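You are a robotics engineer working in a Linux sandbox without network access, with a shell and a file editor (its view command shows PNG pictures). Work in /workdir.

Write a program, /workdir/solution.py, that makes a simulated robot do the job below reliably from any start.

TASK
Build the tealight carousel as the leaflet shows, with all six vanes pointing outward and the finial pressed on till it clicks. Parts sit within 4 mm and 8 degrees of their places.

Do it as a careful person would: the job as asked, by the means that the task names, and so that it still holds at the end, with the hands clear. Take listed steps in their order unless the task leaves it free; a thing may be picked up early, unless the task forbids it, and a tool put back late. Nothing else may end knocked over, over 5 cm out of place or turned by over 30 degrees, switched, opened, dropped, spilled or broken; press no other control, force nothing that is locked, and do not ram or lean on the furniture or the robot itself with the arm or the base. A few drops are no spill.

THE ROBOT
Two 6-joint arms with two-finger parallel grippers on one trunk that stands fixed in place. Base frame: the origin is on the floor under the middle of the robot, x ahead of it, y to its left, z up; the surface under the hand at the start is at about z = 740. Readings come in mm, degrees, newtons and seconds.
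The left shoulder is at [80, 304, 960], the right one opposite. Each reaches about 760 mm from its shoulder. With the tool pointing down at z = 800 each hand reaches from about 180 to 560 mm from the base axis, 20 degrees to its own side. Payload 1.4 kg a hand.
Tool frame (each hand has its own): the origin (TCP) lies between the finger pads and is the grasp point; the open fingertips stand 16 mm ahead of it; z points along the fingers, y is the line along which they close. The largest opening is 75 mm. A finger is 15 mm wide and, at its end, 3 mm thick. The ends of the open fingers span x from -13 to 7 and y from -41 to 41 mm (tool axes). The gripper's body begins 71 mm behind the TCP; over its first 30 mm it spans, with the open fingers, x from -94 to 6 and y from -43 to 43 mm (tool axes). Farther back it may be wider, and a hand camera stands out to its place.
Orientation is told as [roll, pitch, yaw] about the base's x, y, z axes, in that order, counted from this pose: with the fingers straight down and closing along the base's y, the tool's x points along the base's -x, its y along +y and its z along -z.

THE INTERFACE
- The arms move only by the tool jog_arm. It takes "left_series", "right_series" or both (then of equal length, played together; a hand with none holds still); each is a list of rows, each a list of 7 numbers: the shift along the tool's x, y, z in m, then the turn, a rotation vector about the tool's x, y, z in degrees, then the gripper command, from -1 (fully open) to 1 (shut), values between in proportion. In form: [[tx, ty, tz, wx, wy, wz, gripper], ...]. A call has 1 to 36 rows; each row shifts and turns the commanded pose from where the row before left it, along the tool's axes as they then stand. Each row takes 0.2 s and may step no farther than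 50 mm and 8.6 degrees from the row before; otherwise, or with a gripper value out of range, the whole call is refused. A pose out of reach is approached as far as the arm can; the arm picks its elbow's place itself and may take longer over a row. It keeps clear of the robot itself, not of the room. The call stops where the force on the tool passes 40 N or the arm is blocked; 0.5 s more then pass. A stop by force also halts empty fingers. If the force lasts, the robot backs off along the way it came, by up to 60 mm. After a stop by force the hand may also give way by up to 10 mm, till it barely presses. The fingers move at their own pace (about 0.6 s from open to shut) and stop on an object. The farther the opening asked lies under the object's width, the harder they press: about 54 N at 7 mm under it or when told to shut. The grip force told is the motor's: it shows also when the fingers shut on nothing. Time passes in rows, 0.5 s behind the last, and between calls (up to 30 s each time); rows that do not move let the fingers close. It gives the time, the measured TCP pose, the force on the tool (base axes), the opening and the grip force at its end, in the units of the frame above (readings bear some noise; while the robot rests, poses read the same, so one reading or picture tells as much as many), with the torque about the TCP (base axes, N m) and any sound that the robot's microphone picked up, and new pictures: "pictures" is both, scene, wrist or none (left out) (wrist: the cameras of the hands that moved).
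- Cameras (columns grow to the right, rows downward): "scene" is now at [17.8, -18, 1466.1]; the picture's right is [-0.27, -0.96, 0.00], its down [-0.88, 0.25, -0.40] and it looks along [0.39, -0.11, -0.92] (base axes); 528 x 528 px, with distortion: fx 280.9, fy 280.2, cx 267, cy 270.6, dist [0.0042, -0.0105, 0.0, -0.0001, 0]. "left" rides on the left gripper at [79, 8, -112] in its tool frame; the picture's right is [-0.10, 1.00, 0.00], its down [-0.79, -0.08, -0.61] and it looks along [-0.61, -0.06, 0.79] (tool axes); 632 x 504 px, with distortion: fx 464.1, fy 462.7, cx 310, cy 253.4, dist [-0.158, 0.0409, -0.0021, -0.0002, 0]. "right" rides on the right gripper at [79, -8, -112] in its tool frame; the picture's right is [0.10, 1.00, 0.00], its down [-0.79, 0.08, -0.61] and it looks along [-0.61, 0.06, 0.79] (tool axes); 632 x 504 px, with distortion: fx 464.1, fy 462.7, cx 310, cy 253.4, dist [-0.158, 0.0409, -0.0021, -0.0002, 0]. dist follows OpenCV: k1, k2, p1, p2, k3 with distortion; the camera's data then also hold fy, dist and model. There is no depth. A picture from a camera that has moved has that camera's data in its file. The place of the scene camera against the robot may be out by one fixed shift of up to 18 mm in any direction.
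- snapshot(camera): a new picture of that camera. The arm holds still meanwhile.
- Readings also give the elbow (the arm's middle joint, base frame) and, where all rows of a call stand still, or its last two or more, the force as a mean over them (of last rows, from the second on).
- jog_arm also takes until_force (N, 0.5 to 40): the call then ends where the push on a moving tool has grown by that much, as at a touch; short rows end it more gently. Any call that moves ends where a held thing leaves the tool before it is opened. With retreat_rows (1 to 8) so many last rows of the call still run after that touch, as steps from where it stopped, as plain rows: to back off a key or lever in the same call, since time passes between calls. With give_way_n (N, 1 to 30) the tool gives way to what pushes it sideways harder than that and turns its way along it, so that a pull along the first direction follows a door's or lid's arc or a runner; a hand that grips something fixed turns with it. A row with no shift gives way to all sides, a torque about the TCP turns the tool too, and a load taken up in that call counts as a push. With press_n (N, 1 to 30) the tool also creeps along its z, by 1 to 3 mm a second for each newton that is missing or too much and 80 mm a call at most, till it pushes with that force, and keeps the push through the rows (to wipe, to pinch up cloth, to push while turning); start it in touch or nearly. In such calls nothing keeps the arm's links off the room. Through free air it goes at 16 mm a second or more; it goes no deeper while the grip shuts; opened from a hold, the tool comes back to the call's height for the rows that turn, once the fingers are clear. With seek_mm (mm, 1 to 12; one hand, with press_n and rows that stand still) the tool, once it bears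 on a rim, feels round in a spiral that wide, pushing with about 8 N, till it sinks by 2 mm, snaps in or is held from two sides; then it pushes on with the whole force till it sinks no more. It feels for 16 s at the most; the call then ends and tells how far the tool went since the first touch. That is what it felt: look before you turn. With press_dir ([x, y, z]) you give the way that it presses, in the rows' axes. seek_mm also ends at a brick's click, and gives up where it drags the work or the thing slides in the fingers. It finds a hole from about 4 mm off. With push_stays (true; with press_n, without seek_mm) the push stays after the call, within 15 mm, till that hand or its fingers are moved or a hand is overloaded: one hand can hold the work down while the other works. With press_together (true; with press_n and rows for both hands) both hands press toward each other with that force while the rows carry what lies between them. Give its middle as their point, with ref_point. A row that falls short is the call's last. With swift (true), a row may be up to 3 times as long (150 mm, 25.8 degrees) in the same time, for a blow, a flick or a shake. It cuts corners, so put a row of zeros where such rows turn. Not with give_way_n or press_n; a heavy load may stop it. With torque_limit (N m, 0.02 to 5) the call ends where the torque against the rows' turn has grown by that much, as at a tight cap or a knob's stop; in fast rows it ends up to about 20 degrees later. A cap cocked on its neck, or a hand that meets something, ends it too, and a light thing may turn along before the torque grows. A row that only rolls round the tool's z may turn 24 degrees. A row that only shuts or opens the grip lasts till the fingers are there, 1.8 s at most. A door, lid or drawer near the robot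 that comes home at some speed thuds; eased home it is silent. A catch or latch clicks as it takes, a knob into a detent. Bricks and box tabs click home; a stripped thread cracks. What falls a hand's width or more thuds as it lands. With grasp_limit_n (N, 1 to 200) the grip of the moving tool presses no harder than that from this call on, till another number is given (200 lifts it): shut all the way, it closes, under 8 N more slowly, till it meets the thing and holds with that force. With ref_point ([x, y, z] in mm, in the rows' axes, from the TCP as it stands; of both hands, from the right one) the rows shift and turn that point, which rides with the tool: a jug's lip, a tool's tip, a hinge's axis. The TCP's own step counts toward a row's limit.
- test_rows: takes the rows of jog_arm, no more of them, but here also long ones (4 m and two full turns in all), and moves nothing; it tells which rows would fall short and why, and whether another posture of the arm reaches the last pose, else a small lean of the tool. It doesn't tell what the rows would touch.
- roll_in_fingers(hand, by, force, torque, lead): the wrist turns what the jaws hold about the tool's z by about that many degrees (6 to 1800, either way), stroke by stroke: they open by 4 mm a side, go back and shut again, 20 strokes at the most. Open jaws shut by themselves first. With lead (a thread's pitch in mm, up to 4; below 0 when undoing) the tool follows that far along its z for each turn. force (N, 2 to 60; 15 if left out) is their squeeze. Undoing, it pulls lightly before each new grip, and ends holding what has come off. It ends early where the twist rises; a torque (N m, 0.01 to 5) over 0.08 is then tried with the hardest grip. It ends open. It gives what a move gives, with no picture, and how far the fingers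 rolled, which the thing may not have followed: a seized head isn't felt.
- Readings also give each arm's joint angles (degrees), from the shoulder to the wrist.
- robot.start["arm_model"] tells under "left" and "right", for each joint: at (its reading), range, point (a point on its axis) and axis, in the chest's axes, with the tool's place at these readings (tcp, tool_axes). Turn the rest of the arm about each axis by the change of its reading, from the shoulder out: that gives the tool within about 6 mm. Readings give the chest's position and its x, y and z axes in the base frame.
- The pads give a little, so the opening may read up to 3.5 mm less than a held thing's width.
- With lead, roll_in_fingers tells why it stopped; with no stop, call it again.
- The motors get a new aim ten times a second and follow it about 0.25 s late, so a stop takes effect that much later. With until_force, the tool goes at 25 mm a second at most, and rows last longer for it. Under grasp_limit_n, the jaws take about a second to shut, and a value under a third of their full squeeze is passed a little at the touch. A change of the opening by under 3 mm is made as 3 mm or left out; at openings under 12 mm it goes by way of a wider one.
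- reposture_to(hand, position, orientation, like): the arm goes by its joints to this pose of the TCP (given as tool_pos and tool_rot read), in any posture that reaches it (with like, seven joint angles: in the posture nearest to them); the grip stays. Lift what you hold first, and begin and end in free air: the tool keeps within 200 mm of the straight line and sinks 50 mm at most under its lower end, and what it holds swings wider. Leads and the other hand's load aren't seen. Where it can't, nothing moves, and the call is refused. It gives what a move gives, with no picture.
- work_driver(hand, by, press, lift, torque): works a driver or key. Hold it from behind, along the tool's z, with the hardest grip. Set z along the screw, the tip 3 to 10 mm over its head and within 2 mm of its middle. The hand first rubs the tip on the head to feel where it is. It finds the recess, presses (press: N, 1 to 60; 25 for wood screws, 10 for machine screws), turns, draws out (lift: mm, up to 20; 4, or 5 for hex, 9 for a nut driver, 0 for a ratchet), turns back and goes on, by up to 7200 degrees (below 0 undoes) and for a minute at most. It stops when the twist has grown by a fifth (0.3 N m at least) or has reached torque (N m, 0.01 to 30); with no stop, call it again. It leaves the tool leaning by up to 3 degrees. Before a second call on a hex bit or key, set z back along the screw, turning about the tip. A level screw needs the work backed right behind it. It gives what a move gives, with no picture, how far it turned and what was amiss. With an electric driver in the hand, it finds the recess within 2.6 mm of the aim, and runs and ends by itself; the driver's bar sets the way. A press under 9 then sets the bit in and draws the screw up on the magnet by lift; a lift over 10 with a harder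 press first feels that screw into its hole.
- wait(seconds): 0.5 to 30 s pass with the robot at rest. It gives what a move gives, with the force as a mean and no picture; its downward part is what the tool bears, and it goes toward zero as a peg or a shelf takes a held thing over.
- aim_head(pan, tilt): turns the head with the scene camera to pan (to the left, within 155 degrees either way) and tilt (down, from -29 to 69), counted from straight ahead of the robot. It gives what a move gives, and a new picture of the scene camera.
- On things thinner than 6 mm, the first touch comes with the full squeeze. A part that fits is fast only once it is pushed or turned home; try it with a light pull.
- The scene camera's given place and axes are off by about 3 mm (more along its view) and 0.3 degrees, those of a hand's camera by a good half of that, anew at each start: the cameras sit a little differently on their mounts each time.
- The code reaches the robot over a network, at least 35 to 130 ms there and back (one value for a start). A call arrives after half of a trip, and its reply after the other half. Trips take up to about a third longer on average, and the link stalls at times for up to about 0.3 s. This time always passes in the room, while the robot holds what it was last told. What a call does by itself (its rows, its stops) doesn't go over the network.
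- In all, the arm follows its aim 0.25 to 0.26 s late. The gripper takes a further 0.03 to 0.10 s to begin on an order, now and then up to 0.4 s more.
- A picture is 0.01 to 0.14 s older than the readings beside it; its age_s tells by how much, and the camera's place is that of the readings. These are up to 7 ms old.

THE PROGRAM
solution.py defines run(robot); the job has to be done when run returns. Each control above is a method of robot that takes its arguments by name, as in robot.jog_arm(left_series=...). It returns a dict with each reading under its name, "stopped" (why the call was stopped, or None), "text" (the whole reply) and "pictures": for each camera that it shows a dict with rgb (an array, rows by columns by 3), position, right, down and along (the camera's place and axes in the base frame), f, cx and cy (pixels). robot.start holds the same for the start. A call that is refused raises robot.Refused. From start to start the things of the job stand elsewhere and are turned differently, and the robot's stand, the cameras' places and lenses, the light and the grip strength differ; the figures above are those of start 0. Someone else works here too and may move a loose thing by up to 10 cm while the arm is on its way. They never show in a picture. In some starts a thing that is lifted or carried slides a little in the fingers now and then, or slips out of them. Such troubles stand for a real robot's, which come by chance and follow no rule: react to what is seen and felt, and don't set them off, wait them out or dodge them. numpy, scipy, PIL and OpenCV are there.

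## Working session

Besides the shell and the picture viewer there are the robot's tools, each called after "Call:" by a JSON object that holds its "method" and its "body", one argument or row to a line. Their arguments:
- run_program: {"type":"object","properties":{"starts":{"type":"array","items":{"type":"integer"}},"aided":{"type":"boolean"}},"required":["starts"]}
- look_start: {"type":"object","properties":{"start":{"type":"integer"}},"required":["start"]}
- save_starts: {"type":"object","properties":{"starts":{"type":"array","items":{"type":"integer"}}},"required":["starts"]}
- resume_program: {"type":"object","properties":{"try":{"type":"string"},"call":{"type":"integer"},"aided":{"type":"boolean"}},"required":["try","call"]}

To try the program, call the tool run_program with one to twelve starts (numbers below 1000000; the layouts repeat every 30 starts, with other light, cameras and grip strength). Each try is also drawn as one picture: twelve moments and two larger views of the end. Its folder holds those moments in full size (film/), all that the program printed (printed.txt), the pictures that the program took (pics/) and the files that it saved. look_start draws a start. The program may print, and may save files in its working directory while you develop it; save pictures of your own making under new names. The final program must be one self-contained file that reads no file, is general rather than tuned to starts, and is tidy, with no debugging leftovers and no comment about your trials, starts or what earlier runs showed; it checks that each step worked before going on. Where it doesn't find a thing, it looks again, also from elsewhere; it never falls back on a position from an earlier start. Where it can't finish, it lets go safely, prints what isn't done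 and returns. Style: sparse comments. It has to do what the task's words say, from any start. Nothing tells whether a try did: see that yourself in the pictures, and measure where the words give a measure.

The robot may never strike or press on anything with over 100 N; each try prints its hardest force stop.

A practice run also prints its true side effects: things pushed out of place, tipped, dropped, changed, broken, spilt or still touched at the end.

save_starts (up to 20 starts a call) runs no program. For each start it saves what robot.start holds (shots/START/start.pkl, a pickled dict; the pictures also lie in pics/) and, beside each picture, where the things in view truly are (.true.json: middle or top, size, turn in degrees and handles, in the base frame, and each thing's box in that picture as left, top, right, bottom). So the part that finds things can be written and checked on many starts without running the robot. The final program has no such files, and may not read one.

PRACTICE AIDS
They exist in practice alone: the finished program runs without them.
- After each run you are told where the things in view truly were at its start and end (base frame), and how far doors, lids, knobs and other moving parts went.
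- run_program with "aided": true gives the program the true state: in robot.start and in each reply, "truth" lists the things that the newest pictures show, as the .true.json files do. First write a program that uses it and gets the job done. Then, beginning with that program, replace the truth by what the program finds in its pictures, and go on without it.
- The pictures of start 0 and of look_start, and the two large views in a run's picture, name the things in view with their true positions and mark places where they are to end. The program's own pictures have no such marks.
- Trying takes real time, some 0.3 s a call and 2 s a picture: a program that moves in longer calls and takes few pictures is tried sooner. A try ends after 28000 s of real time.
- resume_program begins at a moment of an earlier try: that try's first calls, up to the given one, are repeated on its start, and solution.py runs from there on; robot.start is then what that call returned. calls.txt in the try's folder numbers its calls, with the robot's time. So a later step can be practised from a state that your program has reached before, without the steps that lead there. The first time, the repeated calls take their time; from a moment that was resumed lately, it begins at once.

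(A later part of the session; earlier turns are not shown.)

```bash
cd /workdir && cat my/zoom.py my/dev.py my/harness.py my/stop.py my/full.py my/b.sh; grep -n "STEP finial" -A70 runs/045_start57/out.txt | cut -c1-170 | head -130
```

```text
exec(open('/workdir/my/dev.py').read()); harness()
run=sys.argv[1]; ims=[]; half=int(sys.argv[2])
for n in sys.argv[3:]:
    job,k=load_look(run,int(n)); fit=job.bench.look(**k); part=[a.held for a in job.arms if a.held][0]
    for v in fit.views:
        c=around(fit,v,apply(fit.poses[part],(0,0,0)),half)
        ims+=[overlay(fit,v,200/half,c,flip=True,gain=1.5)]
cv2.imwrite(W+'my/a.png',tile(ims,min(4,len(ims))))
import sys,pickle,json,glob,os,time
W='/workdir/'
for f in ['kin','vision','shapes','arm','bench','paths','job']:
    if os.path.exists(W+f'src/{f}.py'): exec(open(W+f'src/{f}.py').read())
np.set_printoptions(precision=2,suppress=True,linewidth=200)
def loadpic(path):
    d=json.load(open(path[:-4]+'.json')); d['rgb']=cv2.imread(path)[:,:,::-1].copy(); return Picture(d)
def overlay(fit,view,scale=2,crop=None,flip=False,gain=1.0,names=None):
    pic=view[0]
    im=np.clip(pic.rgb[:,:,::-1].astype(float)*gain,0,255).astype(np.uint8)
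    if crop is None: crop=(0,0,pic.width,pic.height)
    x0,y0,x1,y1=[int(c) for c in crop]; x0=max(x0,0); y0=max(y0,0)
    im=cv2.resize(im[y0:y1,x0:x1],None,fx=scale,fy=scale,interpolation=cv2.INTER_CUBIC)
    for n in (fit.shapes if names is None else names):
        p=fit.samples(view,n)
        if not len(p): continue
        uv,nr,_=fit.imaged(view,n,p); off,w=pic.find_edges(uv,nr,p[:,6:],1.5)
        for (u,v),o,ww in zip(uv,off,w):
            col=(0,255,0) if abs(o)<0.8 and ww>0.25 else (255,0,255)
            cv2.circle(im,(int(((u-x0+0.5)*scale-0.5)*16),int(((v-y0+0.5)*scale-0.5)*16)),12 if scale>1.5 else 6,col,-1,cv2.LINE_AA,4)
    return im[::-1,::-1].copy() if flip else im
def tile(ims,cols):
    h=max(i.shape[0] for i in ims); w=max(i.shape[1] for i in ims)
    S=np.zeros((h*((len(ims)+cols-1)//cols),w*cols,3),np.uint8)
    for k,i in enumerate(ims): S[k//cols*h:k//cols*h+i.shape[0],k%cols*w:k%cols*w+i.shape[1]]=i
    return S
def crop(path,box,scale,gain=1,flip=True):
    im=cv2.imread(path)[box[1]:box[3],box[0]:box[2]]
    im=np.clip(255*(im/255.)**(1/gain),0,255).astype(np.uint8)
    im=cv2.resize(im,None,fx=scale,fy=scale,interpolation=cv2.INTER_CUBIC)
    return im[::-1,::-1].copy() if flip else im
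def fit_dims(make,dims,fits,name_pred,keys=None,rounds=4,reach=2.5,verbose=True):
    """joint fit of shape dimensions; fits: list of Fit; bodies whose name passes name_pred use make(dims)"""
    dims=dict(dims); keys=keys or list(dims)
    for rnd in range(rounds):
        base=make(dims); vars_=[make({**dims,k:dims[k]+0.02}) for k in keys]
        HH=np.eye(len(keys))*0.05; gg=np.zeros(len(keys))
        for f in fits:
            for n in f.shapes:
                if name_pred(n): f.shapes[n]=base
            f.solve((reach,reach))
            idx=f.indexed(); m=6*len(idx); H=np.zeros((m+len(keys),)*2); g=np.zeros(m+len(keys))
            for v in f.views:
                for n in f.shapes:
                    mk=f.samples(v,n); pts,tans=mk[:,:3],mk[:,3:6]
                    if len(pts)<4: continue
                    uv,nr,_=f.imaged(v,n,mk); off,w=v[0].find_edges(uv,nr,mk[:,6:],reach)
                    miss,J,_=f.edge_rows(v,n,mk,uv+off[:,None]*nr,nr,idx)
                    D=np.zeros((len(pts),len(keys)))
                    if name_pred(n):
                        eye=apply(inv(f.poses[n]),f.camera(v)[:3,3])
                        from scipy.spatial import cKDTree
                        for j,s in enumerate(vars_):
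                            E_=s.edges(eye); P,T_=E_[:,:3],E_[:,3:6]
                            _,i=cKDTree(np.c_[P,3*T_]).query(np.c_[pts,3*tans])
                            dd=P[i]-pts; tu=tans/np.linalg.norm(tans,axis=1)[:,None]; dd-=tu*(dd*tu).sum(1)[:,None]
                            dd[np.linalg.norm(dd,axis=1)>0.05]=0
                            D[:,j]=((f.imaged(v,n,np.c_[pts+dd,tans])[0]-uv)*nr).sum(1)/0.02
                    J=np.c_[J,D]; w=w/(1+(miss/(0.35*reach))**2)**2
                    H+=J.T@(J*w[:,None]); g+=J.T@(miss*w)
            for t in f.ties:
                miss,J=f.tie_rows(t,idx); H[:m,:m]+=J.T@J; g[:m]+=J.T@miss
            A=np.linalg.inv(H[:m,:m]); B=H[m:,:m]
            HH+=H[m:,m:]-B@A@B.T; gg+=g[m:]-B@A@g[:m]
        d=np.linalg.solve(HH,gg); sd=np.sqrt(np.diag(np.linalg.inv(HH)))
        for k,x in zip(keys,d): dims[k]+=float(np.clip(x,-1,1))
    if verbose: print(' '.join(f'{k}={dims[k]:.2f}({s:.2f})' for k,s in zip(keys,sd)))
    return dims
_logs={}
def getlog(run):
    if run not in _logs: _logs[run]=pickle.load(open(W+f'runs/{run}/log.pkl','rb'))
    return _logs[run]
def logged(run,k):
    L=getlog(run); e=L[k]; r=e[-1]; side=e[1]
    pic=Picture(r['pictures'][side]); T=read_pose(r,side); return pic,T,inv(T)@pic.read,r[side+'_opening']
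def rectify(pic,cam,T,xs,zs,res=8):
    """view of the vertical plane through the axis of T, facing the camera"""
    eye=apply(inv(T),cam[:3,3]); u=unit([-eye[1],eye[0],0])
    X,Z=np.meshgrid(np.arange(xs[0],xs[1],1/res),np.arange(zs[1],zs[0],-1/res))
    P=X[...,None]*u+Z[...,None]*np.array([0,0,1.]); uv,_=pic.project(apply(inv(cam)@T,P))
    im=cv2.remap(pic.rgb[:,:,::-1].copy(),uv[...,0].astype(np.float32),uv[...,1].astype(np.float32),cv2.INTER_CUBIC)
    for z in range(int(np.ceil(zs[0]/10))*10,int(zs[1]),10):
        y=int((zs[1]-z)*res); cv2.line(im,(0,y),(14,y),(255,255,0),1); cv2.putText(im,str(z),(14,y+4),0,0.4,(255,255,0),1)
    for x in range(int(np.ceil(xs[0]/5))*5,int(xs[1]),5):
        c=int((x-xs[0])*res); cv2.line(im,(c,0),(c,10 if x else 25),(255,255,0),1)
    return im
def harness():
    global overlay
    ov=overlay; cwd=os.getcwd(); os.chdir('/tmp'); exec(open(W+'my/harness.py').read(),globals()); os.chdir(cwd); overlay=ov; Bench.look=_look
def load_look(run,n):
    st=pickle.load(open(W+f'runs/{run}/look_{n}.pkl','rb')); job=job_from(st); pics={}
    for side,d in st['pictures'].items():
        p=Picture.__new__(Picture); vars(p).update(d); p.rgb=cv2.imdecode(d['png'],1); p.soft=cv2.GaussianBlur(p.rgb.astype(np.float32),(0,0),0.7); p.gradients=p.paints=None
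        pics[job.arms[side=='right']]=p
    return job,dict(arms=list(pics),pictures=pics,unsure=[job.bench.parts[k] for k in st['unsure']],focus=[job.bench.parts[k] for k in st.get('focus',[])])
def around(fit,view,pt,half):
    uv=view[0].project(apply(inv(fit.camera(view)),np.array([pt])))[0][0]; return (uv[0]-half,uv[1]-half,uv[0]+half,uv[1]+half)
import pickle, os, time, sys
np.set_printoptions(precision=2, suppress=True, linewidth=200)
cv2.setNumThreads(1)
OUT = open('out.txt', 'w', buffering=1)
def log(*a):
    print(*[np.round(x, 2) if isinstance(x, (float, np.floating)) else x for x in a], file=OUT)
class Counted:
    def __init__(self, robot, n=0):
        self._r, self.n, self.start, self.truth, self.t = robot, n, robot.start, None, 0
        self.Refused = robot.Refused
    def __getattr__(self, name):
        f = getattr(self._r, name)
        def call(**k):
            r = f(**k); self.n += 1
            if r.get('truth'): self.truth = {**(self.truth or {}), **{t['name']: t for t in r['truth']}}; self.fresh = [t['name'] for t in r['truth']]
            if r.get('stopped'): log('  STOPPED', self.n, r['stopped'])
            if name != 'snapshot':
                self.t = r.get('time', self.t)
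                extra = [l for l in r['text'].split('\n') if not l.startswith(('time:', 'left_', 'right_', 'chest ', 'head pan')) and l.strip() and 'joints allow' not in l]
                if extra: log('  text', self.n, ' | '.join(extra)[:400])
            return r
        return call
def deg6(t): return t * [1, 1, 1, 57.3, 57.3, 57.3]
def overlay(fit, view):
    pic = view[0]; im = cv2.resize(pic.rgb[:, :, ::-1], None, fx=1.5, fy=1.5, interpolation=cv2.INTER_CUBIC)
    for n in fit.shapes:
        p = fit.samples(view, n)
        if not len(p): continue
        uv, nr, _ = fit.imaged(view, n, p); off, w = pic.find_edges(uv, nr, p[:, 6:], 1.5)
        for (u, v), o, ww in zip(uv, off, w):
            cv2.circle(im, (int(((u + 0.5) * 1.5 - 0.5) * 16), int(((v + 0.5) * 1.5 - 0.5) * 16)), 8, (0, 255, 0) if abs(o) < 0.8 and ww > 0.25 else (255, 0, 255), -1, cv2.LINE_AA, 4)
    return im[::-1, ::-1]
STATE = {}
ALL = KINDS + [TURNTABLE.holder, POST.holder, VANE.holder, BEAM.holder]
def state_of(job):
    b = job.bench; names = {k: i for i, k in enumerate(ALL)}
    ref = lambda p: None if p is None else p.side if isinstance(p, Arm) else b.parts.index(p)
    arms = [{**{k: v for k, v in vars(a).items() if k not in ('robot', 'chain', 'held', 'reply', 'partner')}, 'chain': vars(a.chain), 'held': ref(a.held)} for a in job.arms]
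    parts = [{**{k: v for k, v in vars(p).items() if k not in ('shape',)}, 'kind': names[p.kind], 'holder': p.holder is not None, 'parent': ref(p.parent)} for p in b.parts]
    fixtures = []
    return dict(arms=arms, parts=parts, fixtures=fixtures, bench={k: [names[x] for x in v] if k == 'dropped' else v for k, v in vars(b).items() if k not in ('arms', 'parts', 'fixtures')}, n=getattr(job.robot, 'n', 0), spots=job.spots)
def job_from(st, robot=None):
    job = Job.__new__(Job); job.robot = robot; job.arms = []; job.spots = st.get('spots', []); job.doubted = None; job.unseen = []; job.shunned = []; job.attempt = job.offers = 0; job.random = np.random.default_rng(0)
    for d in st['arms']:
        a = Arm.__new__(Arm); a.way = np.ones(6); a.berth = 19.0; a.offsets = np.zeros(6); vars(a).update(d); a.chain = Chain.__new__(Chain); vars(a.chain).update(d['chain']); a.robot = robot; job.arms.append(a)
    job.arms[0].partner, job.arms[1].partner = job.arms[::-1]
    b = job.bench = Bench(job.arms); vars(b).update(st['bench']); b.dropped = {ALL[k] for k in st['bench'].get('dropped', ())}; b.axes = st['bench'].get('frame', b.axes) if 'axes' not in st['bench'] else b.axes
    job.spots = [s if np.ndim(s) == 2 else shift(*s, b.height) for s in job.spots]
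    b.parts = [Part.__new__(Part) for _ in st['parts']]
    deref = lambda r: None if r is None else job.arms[r == 'right'] if isinstance(r, str) else b.parts[r]
    for p, d in zip(b.parts, st['parts']):
        vars(p).update({'fallen': False, 'home': d['rest'][:3, 3], **d}); p.kind = ALL[d['kind']]; p.shape = p.kind.shape; p.holder = p.kind.holder.shape if d['holder'] else None; p.parent = deref(d['parent'])
    for a in job.arms: a.held = deref(a.held)
    b.parts += [Part(KINDS[i].holder, shift(*T[:3, 3]) @ spin(heading(T))) for T, i in st['fixtures']]
    return job
def checkpoint(job, tag=''):
    pickle.dump(state_of(job), open(f'state_{job.robot.n}.pkl', 'wb'))
def resumed(robot, run, n):
    return job_from(pickle.load(open(f'/workdir/runs/{run}/state_{n}.pkl', 'rb')), Counted(robot, n))
_look = Bench.look
def traced_look(self, arms, unsure=(), focus=(), pictures=None, **k):
    job = STATE['job']; t0 = time.process_time()
    pictures = pictures or {arm: arm.picture() for arm in arms}
    before = {a: a.pose for a in arms}; held = {a.held: a.held.local for a in self.arms if a.held}
    st = state_of(job); st['unsure'] = [self.parts.index(p) for p in unsure]
    st['focus'] = [self.parts.index(p) for p in focus]
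    st['pictures'] = {a.side: {**{k: v for k, v in vars(p).items() if k not in ('soft', 'gradients', 'paints', 'rgb')}, 'png': cv2.imencode('.png', p.rgb)[1]} for a, p in pictures.items()}
    n = job.robot.n
    if STATE.get('keep', True): pickle.dump(st, open(f'look_{n}.pkl', 'wb'))
    fit = _look(self, arms, unsure, focus, pictures, **k)
    text = ''
    for i, (_, a, _) in enumerate(fit.views):
        h, c = np.sum([(0, 0)] + [s for (j, p), s in fit.scores.items() if j == i and not p.held], axis=0)
        d = deg6(twist(inv(before[a]) @ a.pose)); text += f' {a.side[0]} {h}/{c} d={np.linalg.norm(d[:3]):.1f}mm,{np.linalg.norm(d[3:]):.1f}°'
    for p, l in held.items(): text += f' held {fit.match(p)[0]:.2f}/{fit.match(p)[1]} {deg6(twist(l @ inv(p.local))).round(1)}'
    bad = [f'{p.kind.name}{self.parts.index(p)}:{fit.match(p)[0]:.2f}/{fit.match(p)[1]}' for p in self.parts if fit.match(p)[1] > 25 and fit.match(p)[0] < 0.6]
    log(f'  look {n}{text}', *bad, f'{time.process_time() - t0:.1f}s')
    return fit
Bench.look = traced_look
Arm.note = lambda self, *a: log('     ', *a)
def job_note(self, *a):
    if a[0] == 'STEP':
        STATE['step'] = a[1]; log(*a, self.robot.n, f'cpu {time.process_time():.0f}')
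        if a[1] == globals().get('STOP_AT'): raise KeyboardInterrupt
        return
    log('' if a[0] in ('GRASP', 'END', 'TROUBLE', 'STEER', 'AGAIN', 'VERIFY', 'RAKE') else '   ', *a, f'[{self.robot.n} t={self.robot.t:.0f}]' if a[0] in ('GRASP', 'END', 'TROUBLE') else '')
    if a[0] in ('END', 'TROUBLE'): checkpoint(self)
    if a[0] in ('TROUBLE', 'AGAIN', 'VERIFY', 'RAKE'): print(a[0], self.robot.n, *a[1:])
Job.note = job_note
Bench.note = lambda self, p, *a: log('      found' if a[-1] else '      reject', p.kind.name, p.pose[:2, 3].round(0), np.round(a[:-1], 2)) if a[-1] or a[0] > 0.55 else None
def truth_map(job, truth):
    t = [t for t in truth if t['name'] == 'carousel base'][0]
    M = pose(rz(wrap(t['yaw'] + 90, 180)), t['centre'][:2] + [749]); b = job.bench; b.height = 749.0
    L = [(BASE, 0, 0, 0)] + [(TEALIGHT, x, y, 0) for x in (-140, -68) for y in (165, 237)] + [(POST, -135, y, 0) for y in (310, 370)]
    L += [(TURNTABLE, 20, 330, 0), (HUB, 50, 195, 40), (FINIAL, 120, 270, 0), (BEAM, 125, -260, 0)] + [(VANE, x, y, 0) for x in (-150, -25) for y in (-180, -260, -340)]
    b.parts = [Part(k, M @ shift(x, y) @ spin(a) @ k.standing) for k, x, y, a in L]; b.measure_area()
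def aided_start(robot):
    job = STATE['job'] = Job(Counted(robot))
    s = int(os.getcwd().split('start')[-1]) % 30
    import json, glob
    truth_map(job, [t for f in glob.glob(f'/workdir/shots/{s}/pics/*.true.json') for t in json.load(open(f))['things']])
    for a, y in zip(job.arms, (-35, 0)):
        a.follow([a.joints_for(pointing(y, 0, np.r_[(a.chain.foot + rz(y) @ [235, 0, 0])[:2], 1010]))]); job.bench.look([a])
    return job
def offset_of(part, seat):
    T = inv(seat.pose) @ part.pose
    return f'off {T[:3, 3].round(2)} tilt {(T[:2, 2] * 57.3).round(2)} yaw {heading(T):.1f}'
def at_look(robot, run, n):
    job = STATE['job'] = job_from(pickle.load(open(f'/workdir/runs/{run}/look_{n}.pkl', 'rb')), Counted(robot, n))
    return job

def truly(robot, names=('top beam', 'spoked hub', 'tree turntable')):
    T = getattr(robot, 'truth', None) or {}
    return ' '.join(f"{n.split()[-1][:4]} {np.array(T[n]['centre'][:2])} {T[n]['yaw']}" for n in names if n in T and n in robot.fresh)
STOP_AT = None
RESUME = {}
def run(robot):
    t0 = time.time(); s = int(os.getcwd().split('start')[-1].split('_')[0])
    if s in RESUME: job = STATE['job'] = resumed(robot, *RESUME[s])
    else: job = STATE['job'] = Job(Counted(robot))
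    try: job.build()
    except KeyboardInterrupt: pass
    except Trouble as t:
        print('FAILED', STATE.get('step'), t); log('FAILED', STATE.get('step'), t)
    job.finish()
    print('undone', job.undone(), job.robot.n, f't {job.robot.t:.0f} real {time.time() - t0:.0f} cpu {time.process_time():.0f}')
#!/bin/bash
cd /workdir; my/build.sh src/kin.py src/vision.py src/shapes.py src/arm.py src/bench.py src/paths.py src/job.py "$@"
453:STEP finial 552 cpu 297
454- GRASP finial right 45.0 30.91 [552 t=1383]
455-  look 556 r 174/175 d=3.2mm,0.4° 0.2s
456-  look 558 r 127/131 d=0.8mm,0.2° 0.1s
457-      reach [-1.27 -2.41 -2.38]
458-      reach [-0.05  0.52  1.05]
459-  look 561 r 83/89 d=0.5mm,0.1° 0.1s
460-    opening 19.1 [-0.59 -0.47 -1.21] 
461-  look 564 r 0/0 d=0.0mm,0.0° held 0.92/51 [ 0.3  0.1  0.2  0.1 -0.  -0.1] 0.1s
462-  look 568 r 689/808 d=6.8mm,0.6° l 1677/1921 d=1.6mm,0.3° held 0.74/69 [-0.  0. -0.  0.  0.  0.] 18.8s
463-    hover off [-2.12  3.22 51.38] tilt [-0.39  1.36] yaw -100.3 2 
464-      reach [ 1.08 -0.27  3.32]
465-      reach [-0.31 -0.05 -0.31]
466-  look 572 r 1268/1483 d=0.6mm,0.4° l 1663/1904 d=0.3mm,0.1° held 0.74/69 [-0.  0. -0.  0.  0.  0.] 20.6s
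467-    poised 10.9 off [-0.18 -0.49 16.93] tilt [ 0.1  -0.14] yaw -100.4 [ 0.   0.  10.9] 
468-    tap [ 1.23 -2.67 -0.02] [ 1.3  0.6 -0.1] 
469-  look 575 r 1313/1502 d=0.4mm,0.1° l 1646/1894 d=0.1mm,0.1° held 0.75/64 [-0.   0.  -0.   0.2  0.1 -0.2] 5.4s
470-    seen 10.9 off [-0.03  0.03 10.89] tilt [-0.86  1.72] yaw -99.9 [ 0.   0.  10.9] 
471-      reach [-0.1  -0.6   1.05]
472-  look 578 r 1276/1454 d=0.7mm,0.1° l 1660/1892 d=0.1mm,0.1° held 0.76/68 [-0.  0. -0.  0.  0.  0.] 20.3s
473-    poised 10.9 off [ 1.84 -2.91 15.36] tilt [ 0.03 -0.58] yaw -99.6 [ 0.   0.  10.9] 
474-    tap [-0.55 -1.08 -0.3 ] [1.1 0.5 0.9] 
475-  look 581 r 1331/1554 d=0.5mm,0.1° l 1669/1903 d=0.2mm,0.1° held 0.76/67 [-0.  0. -0.  0.  0.  0.] 18.7s
476-    seen 10.9 off [-0.26 -0.85 11.05] tilt [-0.05  0.33] yaw -100.2 [ 0.   0.  10.9] 
477-      reach [-0.42  0.94 -2.3 ]
478-      reach [-0.6  -0.46 -0.71]
479-  look 585 r 1248/1452 d=0.2mm,0.1° l 1689/1911 d=0.1mm,0.1° held 0.76/67 [-0.  0. -0.  0.  0.  0.] 18.8s
480-    poised 10.9 off [-0.02 -0.79 17.36] tilt [-0.01  0.14] yaw -100.0 [ 0.   0.  10.9] 
481-    tap [ 0.89 -3.83 -0.19] [ 1.1 -0.4  0.5] 
482-  look 588 r 1328/1510 d=0.4mm,0.1° l 1645/1905 d=0.1mm,0.0° held 0.78/65 [ 0.  -0.1 -0.  -0.2 -0.1  0.2] 2.0s
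483-    seen 10.9 off [-0.11  0.22 10.88] tilt [-0.31  2.02] yaw -100.1 [ 0.   0.  10.9] 
484-      reach [-0.3  -0.39  0.25]
485-  look 591 r 1247/1413 d=1.1mm,0.2° l 1674/1905 d=0.1mm,0.0° held 0.75/68 [-0.  0. -0.  0.  0.  0.] 19.7s
486-    poised 10.9 off [ 0.66 -5.01 16.23] tilt [ 0.11 -1.06] yaw -100.0 [ 0.   0.  10.9] 
487-    tap [-0.45 -2.1  -0.36] [ 0.   0.6 -0.4] 
488-  look 594 r 1329/1540 d=1.1mm,0.2° l 1658/1907 d=0.2mm,0.0° held 0.75/65 [-0.   0.1 -0.   0.2  0.5 -0.2] 5.4s
489-    seen 10.9 off [ 0.66  1.35 10.84] tilt [-0.57  1.57] yaw -100.0 [ 0.   0.  10.9] 
490-      reach [0.38 1.08 0.38]
491-  look 597 r 1281/1447 d=0.7mm,0.1° l 1661/1893 d=0.1mm,0.0° held 0.76/66 [-0. -0. -0.  0.  0.  0.] 21.3s
492-    poised 10.9 off [-1.26 -2.41 16.41] tilt [ 0.36 -0.58] yaw -100.0 [ 0.   0.  10.9] 
493-    tap [ 1.42 -4.23 -0.26] [ 1.  -1.  -0.4] 
494-  look 600 r 1280/1524 d=0.6mm,0.1° l 1655/1929 d=0.1mm,0.1° held 0.72/68 [-0. -0. -0.  0.  0.  0.] 20.8s
495-    seen 10.9 off [-0.39  0.13 10.87] tilt [-0.63  2.23] yaw -100.2 [ 0.   0.  10.9] 
496-      reach [-0.31  1.09  0.14]
497-  look 603 r 1242/1420 d=0.6mm,0.1° l 1685/1933 d=0.1mm,0.1° held 0.82/77 [-4.7 -0.1 -5.1  0.   0.   0. ] 20.1s
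498-    poised 10.9 off [-0.34 -5.95  9.34] tilt [ 0.4 -1.2] yaw -100.0 [ 0.   0.  10.9] 
499-    tap [ 0.23 -0.13 -3.04] [3.1 0.1 2.1] 
500-  look 606 r 1282/1502 d=0.5mm,0.1° l 1663/1904 d=0.1mm,0.0° held 0.77/65 [-0. -0. -0.  0.  0.  0.] 20.0s
501-    seen 10.9 off [ 0.56 -0.52  8.23] tilt [ 0.   -0.32] yaw -100.2 [ 0.   0.  10.9] 
502-    sink [ 0.16 -1.69  3.82] [2.2 0.2 1. ] 
503-    sink [ 1.04 -1.57  3.64] [2.1 0.4 2.2] 
504-  look 610 r 1349/1537 d=0.3mm,0.1° l 1646/1878 d=0.1mm,0.0° held 0.71/72 [-0. -0. -0.  0.  0.  0.] 20.4s
505-    sunk off [ 1.13 -1.42  3.84] tilt [-0.36  0.95] yaw -100.1 
506-      press 8 [2.5 1.  8.1] [-0.09  0.08 -0.08  0.4   0.03 -0.02]
507-      press 12 [ 3.3 -0.1 11. ] [-0.1   0.17 -0.05  0.49 -0.06 -0.04]
508-      press 16 [-0.7 -0.4 14.1] [-0.05  0.16  0.04  0.71 -0.07 -0.09]
509-      press 20 [ 1.6  0.2 17.8] [-0.    0.31  0.38  0.71 -0.04 -0.02]
510-      press 24 [ 0.3 -0.4 17.2] [ 0.03  1.34  1.88  2.91  0.01 -0.02]
511-      press 28 [ 1.1 -0.2 18.1] [ 0.04  1.87  2.21  2.85 -0.03 -0.05]
512-      press 32 [ 0.1  0.4 20.3] [-0.01  2.01  2.16  2.96 -0.05 -0.1 ]
513-  STOPPED 618 stopped in row 5 (right hand): the arm was blocked (hand on something outside); the commanded pose is now the measured one
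514-  text 618 stops so far: 1 | stopped in row 5 (right hand): the arm was blocked (hand on something outside); the commanded pose is now the measured one
515- TROUBLE the right arm was stopped: stopped in row 5 (right hand): the arm was blocked (hand on something outside); the commanded pose is now the measured one [618 t=
516-  text 619 stops so far: 1
517-  text 620 stops so far: 1
518-  text 621 stops so far: 1
519-  text 622 stops so far: 1
520-  text 623 stops so far: 1
521-  look 625 r 1035/1165 d=1.2mm,0.2° l 1837/2077 d=0.8mm,0.2° held 0.09/87 [ -0.  -0.  -0.   0. -12.  -0.] finial8:0.09/87 19.4s
522-    hover off [-2.28  5.92 29.53] tilt [  5.76 -12.65] yaw -94.9 2 
523-  text 626 stops so far: 1
```

```bash
cd /workdir && python3 my/zoom.py 045_start57 40 572 575 585 588
```

```text
(no output)
```

View /workdir/my/a.png

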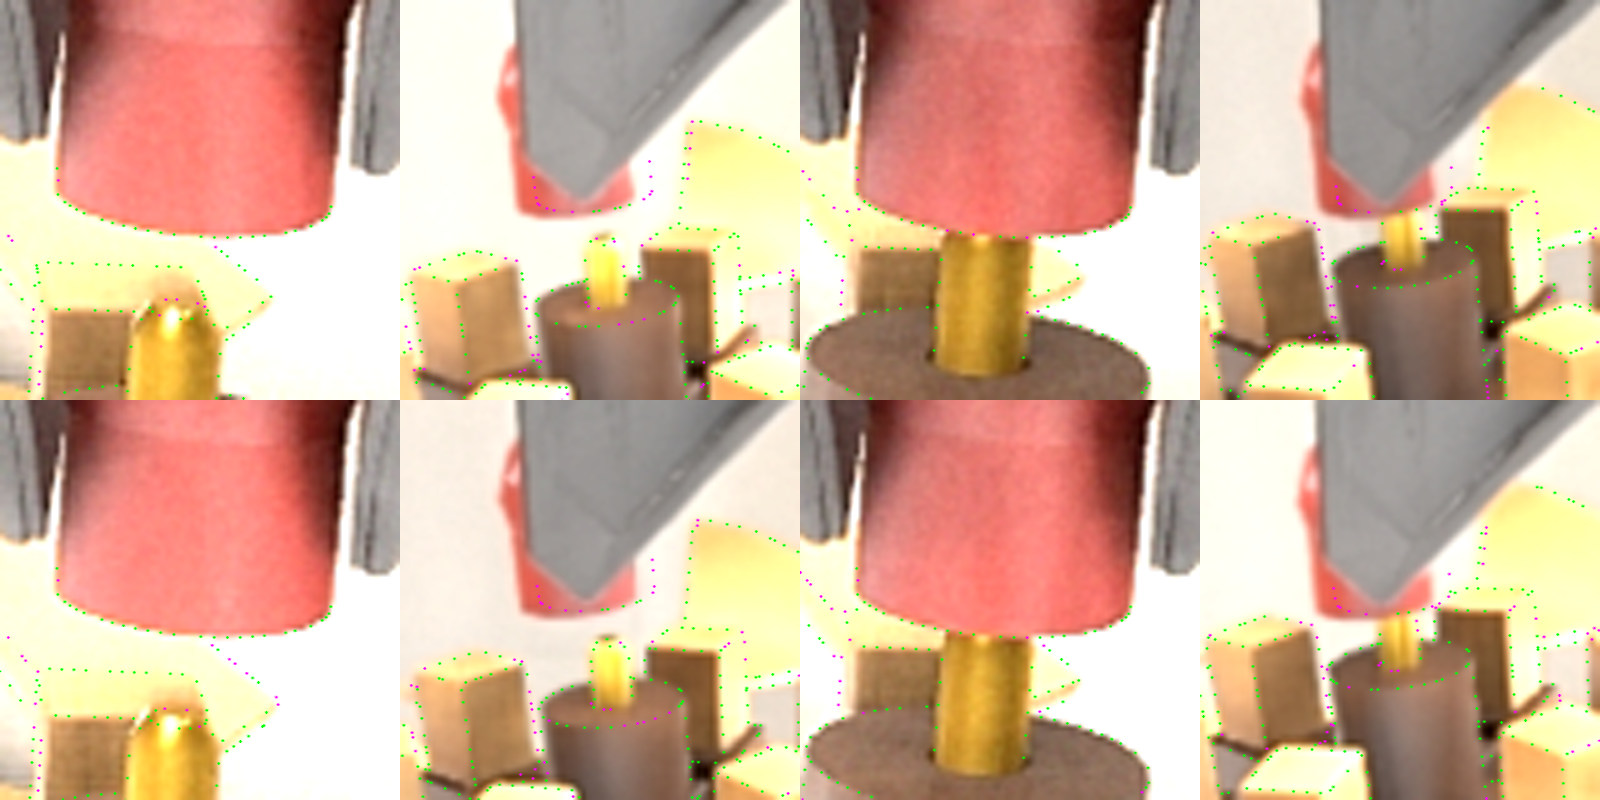

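```bash
cd /workdir && sed -n 150,399p src/vision.py
```

```text
    def rays(self, uv):
        K = np.array([[self.focal[0], 0, self.centre[0]], [0, self.focal[1], self.centre[1]], [0, 0, 1]])
        xy = cv2.undistortPointsIter(np.asarray(uv, float).reshape(-1, 1, 2), K, self.dist, None, None, (3, 20, 1e-6))
        return np.c_[xy.reshape(-1, 2), np.ones(len(xy))]

    def paint_shares(self):
        """How likely each pixel shows each paint, judged against the mat's colour."""
        if self.paints is None:
            red, green, blue = np.log(self.soft + 8).transpose(2, 0, 1)
            tones = np.dstack([red - green, blue - green, green])
            greenish = (np.abs(green - (red + blue) / 2 - 0.135) < 0.06) & (np.abs(red - blue - 0.09) < 0.26)
            tones -= np.median(tones[greenish], axis=0) if greenish.mean() > 0.02 else [-0.1, -0.14, np.median(green)]
            likely = np.array([np.exp(-0.5 * (((tones - mean) / width) ** 2).sum(-1)) for mean, width in np.float32(PAINTS)])
            self.paints = likely / (likely.sum(0) + 0.003)
        return self.paints

    def silhouette(self, T, shape, paint=None):
        """The pixels that a shape, or its solids of one paint, cover; T takes it into the camera frame."""
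        mask = np.zeros((self.height, self.width), np.uint8)
        for corners, own in zip(shape.corners, shape.paints):
            pts = apply(T, corners)
            if paint in (None, own) and pts[:, 2].min() > 5:
                pts[:, :2] = np.clip(pts[:, :2], -1.1 * pts[:, 2:], 1.1 * pts[:, 2:])
                cv2.fillConvexPoly(mask, cv2.convexHull(np.int32(self.project(pts)[0].round())), 1)
        return mask

    def edge_strength(self, uv, normals, cues):
        """How much more the colour changes across than along the given edges, from 0 to 1."""
        if self.gradients is None:
            tone = cv2.GaussianBlur(np.log(self.soft + 25), (0, 0), 0.7)
            self.gradients = cv2.Sobel(tone, -1, 1, 0, scale=1 / 8), cv2.Sobel(tone, -1, 0, 1, scale=1 / 8)
        uv = uv.astype(np.float32)
        gx, gy = (cv2.remap(g, uv[..., 0], uv[..., 1], cv2.INTER_LINEAR) for g in self.gradients)
        nx, ny = (normals[:, k, None].astype(np.float32) for k in (0, 1))
        across, along = gx * nx + gy * ny, gx * ny - gy * nx
        net = np.maximum(np.sqrt((across ** 2).sum(-1)) - 1.5 * np.sqrt((along ** 2).sum(-1)) - 0.004, 0)
        return net / (net + 0.03) * ((across * cues.astype(np.float32)).sum(-1) >= 0)

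    def find_edges(self, uv, normals, cues, reach):
        """Offset along the normal to the likeliest edge at each point, and its weight."""
        half = int(math.ceil(reach)) + 2
        steps = np.arange(-half, half + 0.1, 0.5)
        tangents = normals[:, ::-1] * [1, -1]
        profile = 0
        for side in (-1.5, 0, 1.5):
            grid = ((uv + side * tangents)[:, None] + steps[None, :, None] * normals[:, None]).astype(np.float32)
            profile = profile + cv2.remap(self.soft, grid[..., 0], grid[..., 1], cv2.INTER_CUBIC, borderMode=cv2.BORDER_REPLICATE) / 3
        change = profile[:, 2:] - profile[:, :-2]
        slope = np.linalg.norm(change, axis=2)
        ratio = (change / (profile[:, 1:-1] + 25))[:, 1:-1]
        contrast = np.linalg.norm(ratio, axis=2) * ((ratio * cues[:, None]).sum(2) >= 0)
        a, b, c = slope[:, :-2], slope[:, 1:-1], slope[:, 2:]
        offset = steps[2:-2] + 0.25 * (a - c) / np.minimum(a - 2 * b + c, -1e-6) * ((b > a) & (b >= c))
        weight = np.clip((contrast - 0.012) / (contrast + 0.03), 0, 1) * ((b > a) & (b >= c) & (b > 2.2) & (np.abs(offset) <= reach))
        best = np.argmax(weight * np.exp(-(offset / (0.9 * reach)) ** 2), axis=1)
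        rows = np.arange(len(uv))
        return offset[rows, best], weight[rows, best]


class Fit:
    """Poses of hands and parts, adjusted together until their edges match the pictures."""

    def __init__(self):
        self.poses, self.free, self.shapes, self.blockers = {}, [], {}, []
        self.views, self.ties, self.muted = [], [], []
        self.scores, self.evidence, self.grounds = {}, {}, {}

    def add(self, name, T, shape=None, spread=None, parent=None, rest=None):
        """A body; with spread (mm x3, degrees x3, its own axes) it may move that far from its rest against its parent."""
        self.poses[name] = T.copy()
        if shape is not None:
            self.shapes[name] = shape
        if spread is not None:
            if rest is None:
                rest = T if parent is None else inv(self.poses[parent]) @ T
            self.free.append(name)
            self.tie(name, parent, rest, spread)

    def tie(self, name, parent, rest, spread, point=np.eye(4)):
        """Keeps a frame that is fixed to a body near to its rest against the parent."""
        self.ties.append((name, parent, inv(rest), 1 / np.r_[spread[:3], np.radians(spread[3:])], point))

    def block(self, name, shape, swell=1.0):
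        self.blockers.append((name, shape, swell))

    def view(self, picture, carrier, mount):
        self.views.append((picture, carrier, mount))

    def camera(self, view):
        return self.poses[view[1]] @ view[2]

    def samples(self, view, name, spacing=3.0):
        """The visible edge points of a body, thinned out to an even spacing in the picture."""
        eye, T = self.camera(view)[:3, 3], self.poses[name]
        marks = self.shapes[name].edges(apply(inv(T), eye))
        uv, normals, ok = self.imaged(view, name, marks)
        keep = np.nonzero(ok)[0]
        for other, shape, swell in [(n, s, -0.12 if n == name else 0.3) for n, s in self.shapes.items()] + self.blockers:
            if len(keep):
                back = inv(self.poses[other])
                keep = keep[~shape.hides(apply(back, eye), apply(back @ T, marks[keep, :3]), swell)]
        cells = np.floor(uv[keep] / spacing) @ [2, 4000] + (np.abs(normals[keep, 0]) > 0.7)
        return marks[keep[np.unique(cells, return_index=True)[1]]]

    def imaged(self, view, name, marks):
        T = inv(self.camera(view)) @ self.poses[name]
        uv, ok = view[0].project(apply(T, marks[:, :3]))
        along = view[0].project(apply(T, marks[:, :3] + 0.1 * marks[:, 3:6]))[0] - uv
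        size = np.linalg.norm(along, axis=1)
        return uv, along[:, ::-1] * [1, -1] / np.maximum(size, 1e-9)[:, None], ok & (size > 0.02)

    def indexed(self):
        return {name: 6 * k for k, name in enumerate(self.free)}

    def prior(self):
        index = self.indexed()
        H, g = np.zeros((6 * len(index),) * 2), np.zeros(6 * len(index))
        for tie in self.ties:
            miss, J = self.tie_rows(tie, index)
            H += J.T @ J
            g += J.T @ miss
        return H, g

    def step(self, delta):
        for name, k in self.indexed().items():
            self.poses[name] = nudged(self.poses[name], delta[k:k + 6])

    def search(self, names=None, views=None):
        """Coarse match: patches of edges vote over their shifts, and the poses that suit them best are taken."""
        index = self.indexed()
        H, g = self.prior()
        views = self.views if views is None else views
        names = self.shapes if names is None else names
        H += sum(known for (k, name), known in self.evidence.items() if name not in names or self.views[k] not in views)
        cover = np.linalg.inv(H)
        patches = []
        for view in views:
            for name in names:
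                marks = self.samples(view, name, 4.0)
                if len(marks) < 8 or (view, name) in self.muted:
                    continue
                marks = marks[::1 + len(marks) // 320]
                uv, normals, _ = self.imaged(view, name, marks)
                size = np.clip(np.ptp(uv, axis=0).max() / 3.5, 30, 80)
                cells = np.floor((uv - uv.min(0)) / size) @ [1, 100]
                for cell in np.unique(cells):
                    own = cells == cell
                    middle = np.tile(marks[own].mean(0), (2, 1))
                    J = self.edge_rows(view, name, middle, np.zeros((2, 2)), np.eye(2), index)[1]
                    reach = int(np.clip(2.8 * np.sqrt(np.diag(J @ cover @ J.T).max()), 4, 48))
                    span = np.arange(-reach, reach + 1.0)
                    shifts = np.stack(np.meshgrid(span, span), -1).reshape(-1, 1, 2)
                    votes = view[0].edge_strength(uv[own] + shifts, normals[own], marks[own, 6:]).sum(1)
                    patches.append((J, reach, votes.reshape(len(span), -1).astype(np.float32)))
        if not patches:
            return self
        root = np.linalg.cholesky(cover)
        axes = root @ np.linalg.svd(np.vstack([p[0] for p in patches]) @ root, full_matrices=False)[2].T[:, :18]
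        random = np.random.default_rng(0)
        best = np.zeros((1, axes.shape[1]))
        gain = np.sqrt(np.mean([np.sum((J @ axes) ** 2, axis=0) for J, _, _ in patches], axis=0))
        for blur in (None, 4, 3, 2, 2, 1, 1, 0, 0):
            jitter = 1.0 if blur is None else np.minimum((blur + 0.8) / np.maximum(gain, 1e-6), 0.5)
            count = 6000 if blur is None else 1800
            tries = np.vstack([best, best[random.integers(len(best), size=count)] + jitter * random.normal(size=(count, len(gain)))])
            score = -0.25 * (tries ** 2).sum(1)
            for J, reach, votes in patches:
                if blur != 0:
                    width = 4 if blur is None else blur
                    votes = cv2.GaussianBlur(cv2.dilate(votes, np.ones((width + 1 | 1,) * 2, np.uint8)), (0, 0), 0.5 * width)
                at = (tries @ (J @ axes).T + reach).astype(np.float32)
                score += cv2.remap(votes, at[None, :, 0], at[None, :, 1], cv2.INTER_LINEAR)[0]
            best = tries[np.argsort(-score)[:200 if blur is None or blur > 2 else 60]]
        self.step(axes @ best[0])
        return self

    def solve(self, reaches=(3, 2.5, 2, 1.5), names=None):
        """Fine match of the named bodies' edges, each within so many pixels; bodies that don't match lose their say."""
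        index = self.indexed()
        for turn, reach in enumerate(reaches):
            if turn % 2 == 0:
                sets = [(k, name, self.samples(view, name)) for k, view in enumerate(self.views)
                        for name in self.shapes if (names is None or name in names) and (view, name) not in self.muted]
                sets = [s for s in sets if len(s[2]) > 3]
            found = []
            for k, name, marks in sets:
                uv, normals, _ = self.imaged(self.views[k], name, marks)
                offset, weight = self.views[k][0].find_edges(uv, normals, marks[:, 6:], reach)
                share = np.mean((np.abs(offset) < 1.2) & (weight > 0.25))
                found.append((uv + offset[:, None] * normals, normals, weight, np.clip(5 * share - 1.5, 0, 1) if reach <= 2 else 1))
            for _ in range(2):
                H, g = self.prior()
                self.scores, self.evidence, self.grounds = {}, {}, {}
                for (k, name, marks), (goal, normals, weight, say) in zip(sets, found):
                    miss, J, slope = self.edge_rows(self.views[k], name, marks, goal, normals, index)
                    w = say * weight / (1 + (miss / (0.4 * reach)) ** 2) ** 2 / max(1.0, 0.4 * reach) ** 2
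                    self.evidence[k, name] = J.T @ (J * w[:, None])
                    H += self.evidence[k, name]
                    g += J.T @ (miss * w)
                    hit = (np.abs(miss) < 0.8) & (weight > 0.25)
                    self.scores[k, name] = int(hit.sum()), len(miss)
                    self.grounds[k, name] = np.array([slope[hit].T @ slope[hit], slope.T @ slope])
                self.step(np.linalg.solve(H, g))
        return self

    def edge_rows(self, view, name, marks, goal, normals, index):
        picture, carrier, mount = view
        T = inv(self.camera(view)) @ self.poses[name]
        seen = apply(T, marks[:, :3])
        uv = picture.project(seen)[0]
        grad = np.stack([((picture.project(seen + 0.01 * e)[0] - uv) * normals).sum(1) * 100 for e in np.eye(3)], 1)
        J = np.zeros((len(marks), 6 * len(index)))
        if name in index:
            own = grad @ T[:3, :3]
            J[:, index[name]:index[name] + 6] += np.c_[own, np.cross(marks[:, :3], own)]
        if carrier in index:
            own = grad @ mount[:3, :3].T
            J[:, index[carrier]:index[carrier] + 6] -= np.c_[own, np.cross(apply(mount, seen), own)]
        return ((goal - uv) * normals).sum(1), J, grad @ T[:3, :3] / np.linalg.norm(grad, axis=1, keepdims=True)

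    def tie_rows(self, tie, index):
        name, parent, back, weight, point = tie
        relative = (self.poses[name] if parent is None else inv(self.poses[parent]) @ self.poses[name]) @ point
        error = back @ relative
        J = np.zeros((6, 6 * len(index)))
        own = np.eye(6)
        own[:3, :3] = error[:3, :3]
        if name in index:
            J[:, index[name]:index[name] + 6] = own @ adjoint(inv(point))
        if parent in index:
            J[:, index[parent]:index[parent] + 6] = -own @ adjoint(inv(relative))
        return -twist(error) * weight, J * weight[:, None]

    def match(self, name):
        """The share of a body's visible edge points that were found, and their number."""
        hits, count = np.sum([(0, 0)] + [s for (k, n), s in self.scores.items() if n == name], axis=0)
        return hits / max(count, 1), count

    def merit(self, name=None):
        return sum(hits - 0.3 * count for (_, n), (hits, count) in self.scores.items() if name in (None, n))

    def firmness(self, name):
        """The share of found edge points among those that pin a body down, in its worst direction."""
        hits, every = np.sum([np.array([np.eye(3)] * 2)] + [g for (k, n), g in self.grounds.items() if n == name], axis=0)
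        return np.linalg.eigvals(np.linalg.solve(every, hits)).real.min()


def adjoint(T):
    R, (x, y, z) = T[:3, :3], T[:3, 3]
    return np.block([[R, np.array([[0, -z, y], [z, 0, -x], [-y, x, 0]]) @ R], [np.zeros((3, 3)), R]])
```

```bash
cd /workdir && ls -d runs/*/ | tr '\n' ' ' | cut -c1-3000; echo; for r in runs/04[35]_* runs/030_* runs/029_*; do echo -n "$r $(ls $r | grep -c look_)  "; done; df -h . | tail -1; cat my/taps.py
```

```text
runs/003_start0/ runs/004_start0/ runs/004_start2/ runs/005_start2/ runs/006_start2/ runs/007_start30/ runs/007_start31/ runs/007_start34/ runs/007_start35/ runs/007_start39/ runs/007_start42/ runs/007_start43/ runs/007_start49/ runs/007_start50/ runs/007_start52/ runs/007_start54/ runs/007_start58/ runs/008_start0/ runs/008_start1/ runs/008_start2/ runs/009_start1/ runs/020_start7/ runs/021_start50/ runs/022_start50/ runs/023_start50/ runs/024_start50/ runs/025_start50/ runs/026_start7/ runs/027_start13/ runs/027_start19/ runs/027_start20/ runs/027_start24/ runs/028_start19/ runs/028_start20/ runs/028_start4/ runs/028_start50/ runs/028_start80/ runs/028_start9/ runs/029_start10/ runs/029_start11/ runs/029_start12/ runs/029_start14/ runs/029_start22/ runs/029_start3/ runs/029_start5/ runs/029_start6/ runs/029_start64/ runs/029_start8/ runs/030_start11/ runs/030_start15/ runs/030_start16/ runs/030_start17/ runs/030_start18/ runs/030_start21/ runs/030_start23/ runs/030_start25/ runs/030_start26/ runs/030_start28/ runs/030_start29/ runs/030_start8/ runs/031_start11/ runs/031_start16/ runs/031_start23/ runs/031_start28/ runs/031_start50/ runs/031_start8/ runs/032_start23/ runs/033_start23/ runs/034_start23/ runs/035_start23/ runs/036_start23/ runs/037_start23/ runs/038_start23/ runs/039_start11/ runs/039_start16/ runs/039_start20/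 runs/039_start9/ runs/040_start11/ runs/040_start16/ runs/040_start23/ runs/040_start9/ runs/041_start11/ runs/041_start23/ runs/041_start9/ runs/042_start1/ runs/042_start11/ runs/042_start16/ runs/042_start20/ runs/042_start23/ runs/042_start9/ runs/043_start110/ runs/043_start23/ runs/043_start28/ runs/043_start57/ runs/043_start65/ runs/043_start69/ runs/043_start72/ runs/043_start73/ runs/043_start79/ runs/043_start83/ runs/043_start88/ runs/043_start94/ runs/044_start0/ runs/044_start1/ runs/045_start0/ runs/045_start1/ runs/045_start110/ runs/045_start2/ runs/045_start23/ runs/045_start3/ runs/045_start57/ runs/045_start65/ 

runs/043_start110 223  runs/043_start23 29  runs/043_start28 215  runs/043_start57 241  runs/043_start65 295  runs/043_start69 197  runs/043_start72 230  runs/043_start73 216  runs/043_start79 308  runs/043_start83 215  runs/043_start88 212  runs/043_start94 244  runs/045_start0 288  runs/045_start1 222  runs/045_start110 212  runs/045_start2 190  runs/045_start23 201  runs/045_start3 229  runs/045_start57 194  runs/045_start65 192  runs/030_start11 233  runs/030_start15 212  runs/030_start16 194  runs/030_start17 208  runs/030_start18 204  runs/030_start21 198  runs/030_start23 93  runs/030_start25 200  runs/030_start26 236  runs/030_start28 108  runs/030_start29 218  runs/030_start8 192  runs/029_start10 213  runs/029_start11 170  runs/029_start12 224  runs/029_start14 195  runs/029_start22 219  runs/029_start3 189  runs/029_start5 209  runs/029_start6 218  runs/029_start64 203  runs/029_start8 163  /dev/vda        252G   18G   64G  22% /
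import re,glob,numpy as np,collections
pairs=collections.defaultdict(list); stats=collections.defaultdict(list)
for f in glob.glob('/workdir/runs/04[3]_*/out.txt')+glob.glob('/workdir/runs/030_*/out.txt')+glob.glob('/workdir/runs/029_*/out.txt'):
    kind=None; hist=[]
    for l in open(f):
        m=re.match(r' GRASP (\w+)',l)
        if m: kind=m[1]
        if 'hover' in l: hist=[]
        m=re.match(r'\s+seen ([\d.]+) off \[(.*?)\].*yaw \S+ \[(.*?)\]',l)
        if m:
            g=float(m[1]); o=np.array(m[2].split(),float); mid=np.array(m[3].split(),float); fail=o[2]>g-1.6
            stats[kind,g].append(fail)
            if hist and hist[-1][0]==g and fail and abs(o[2]-g)<1: pairs[kind,g].append((hist[-1][1],o[:2]-mid[:2],np.mean([h[1] for h in hist if h[0]==g],0)))
            if fail and abs(o[2]-g)<1: hist.append((g,o[:2]-mid[:2]))
for k,v in stats.items():
    p=np.array(pairs[k])
    print(k,len(v),'fail %.2f'%np.mean(v),len(p), *(['rms %.2f'%np.sqrt((p[:,1]**2).sum(1).mean()),'regress last %.2f'%((p[:,0]*p[:,1]).sum()/(p[:,0]**2).sum()),'mean %.2f'%((p[:,2]*p[:,1]).sum()/(p[:,2]**2).sum())] if len(p)>3 else []))
```

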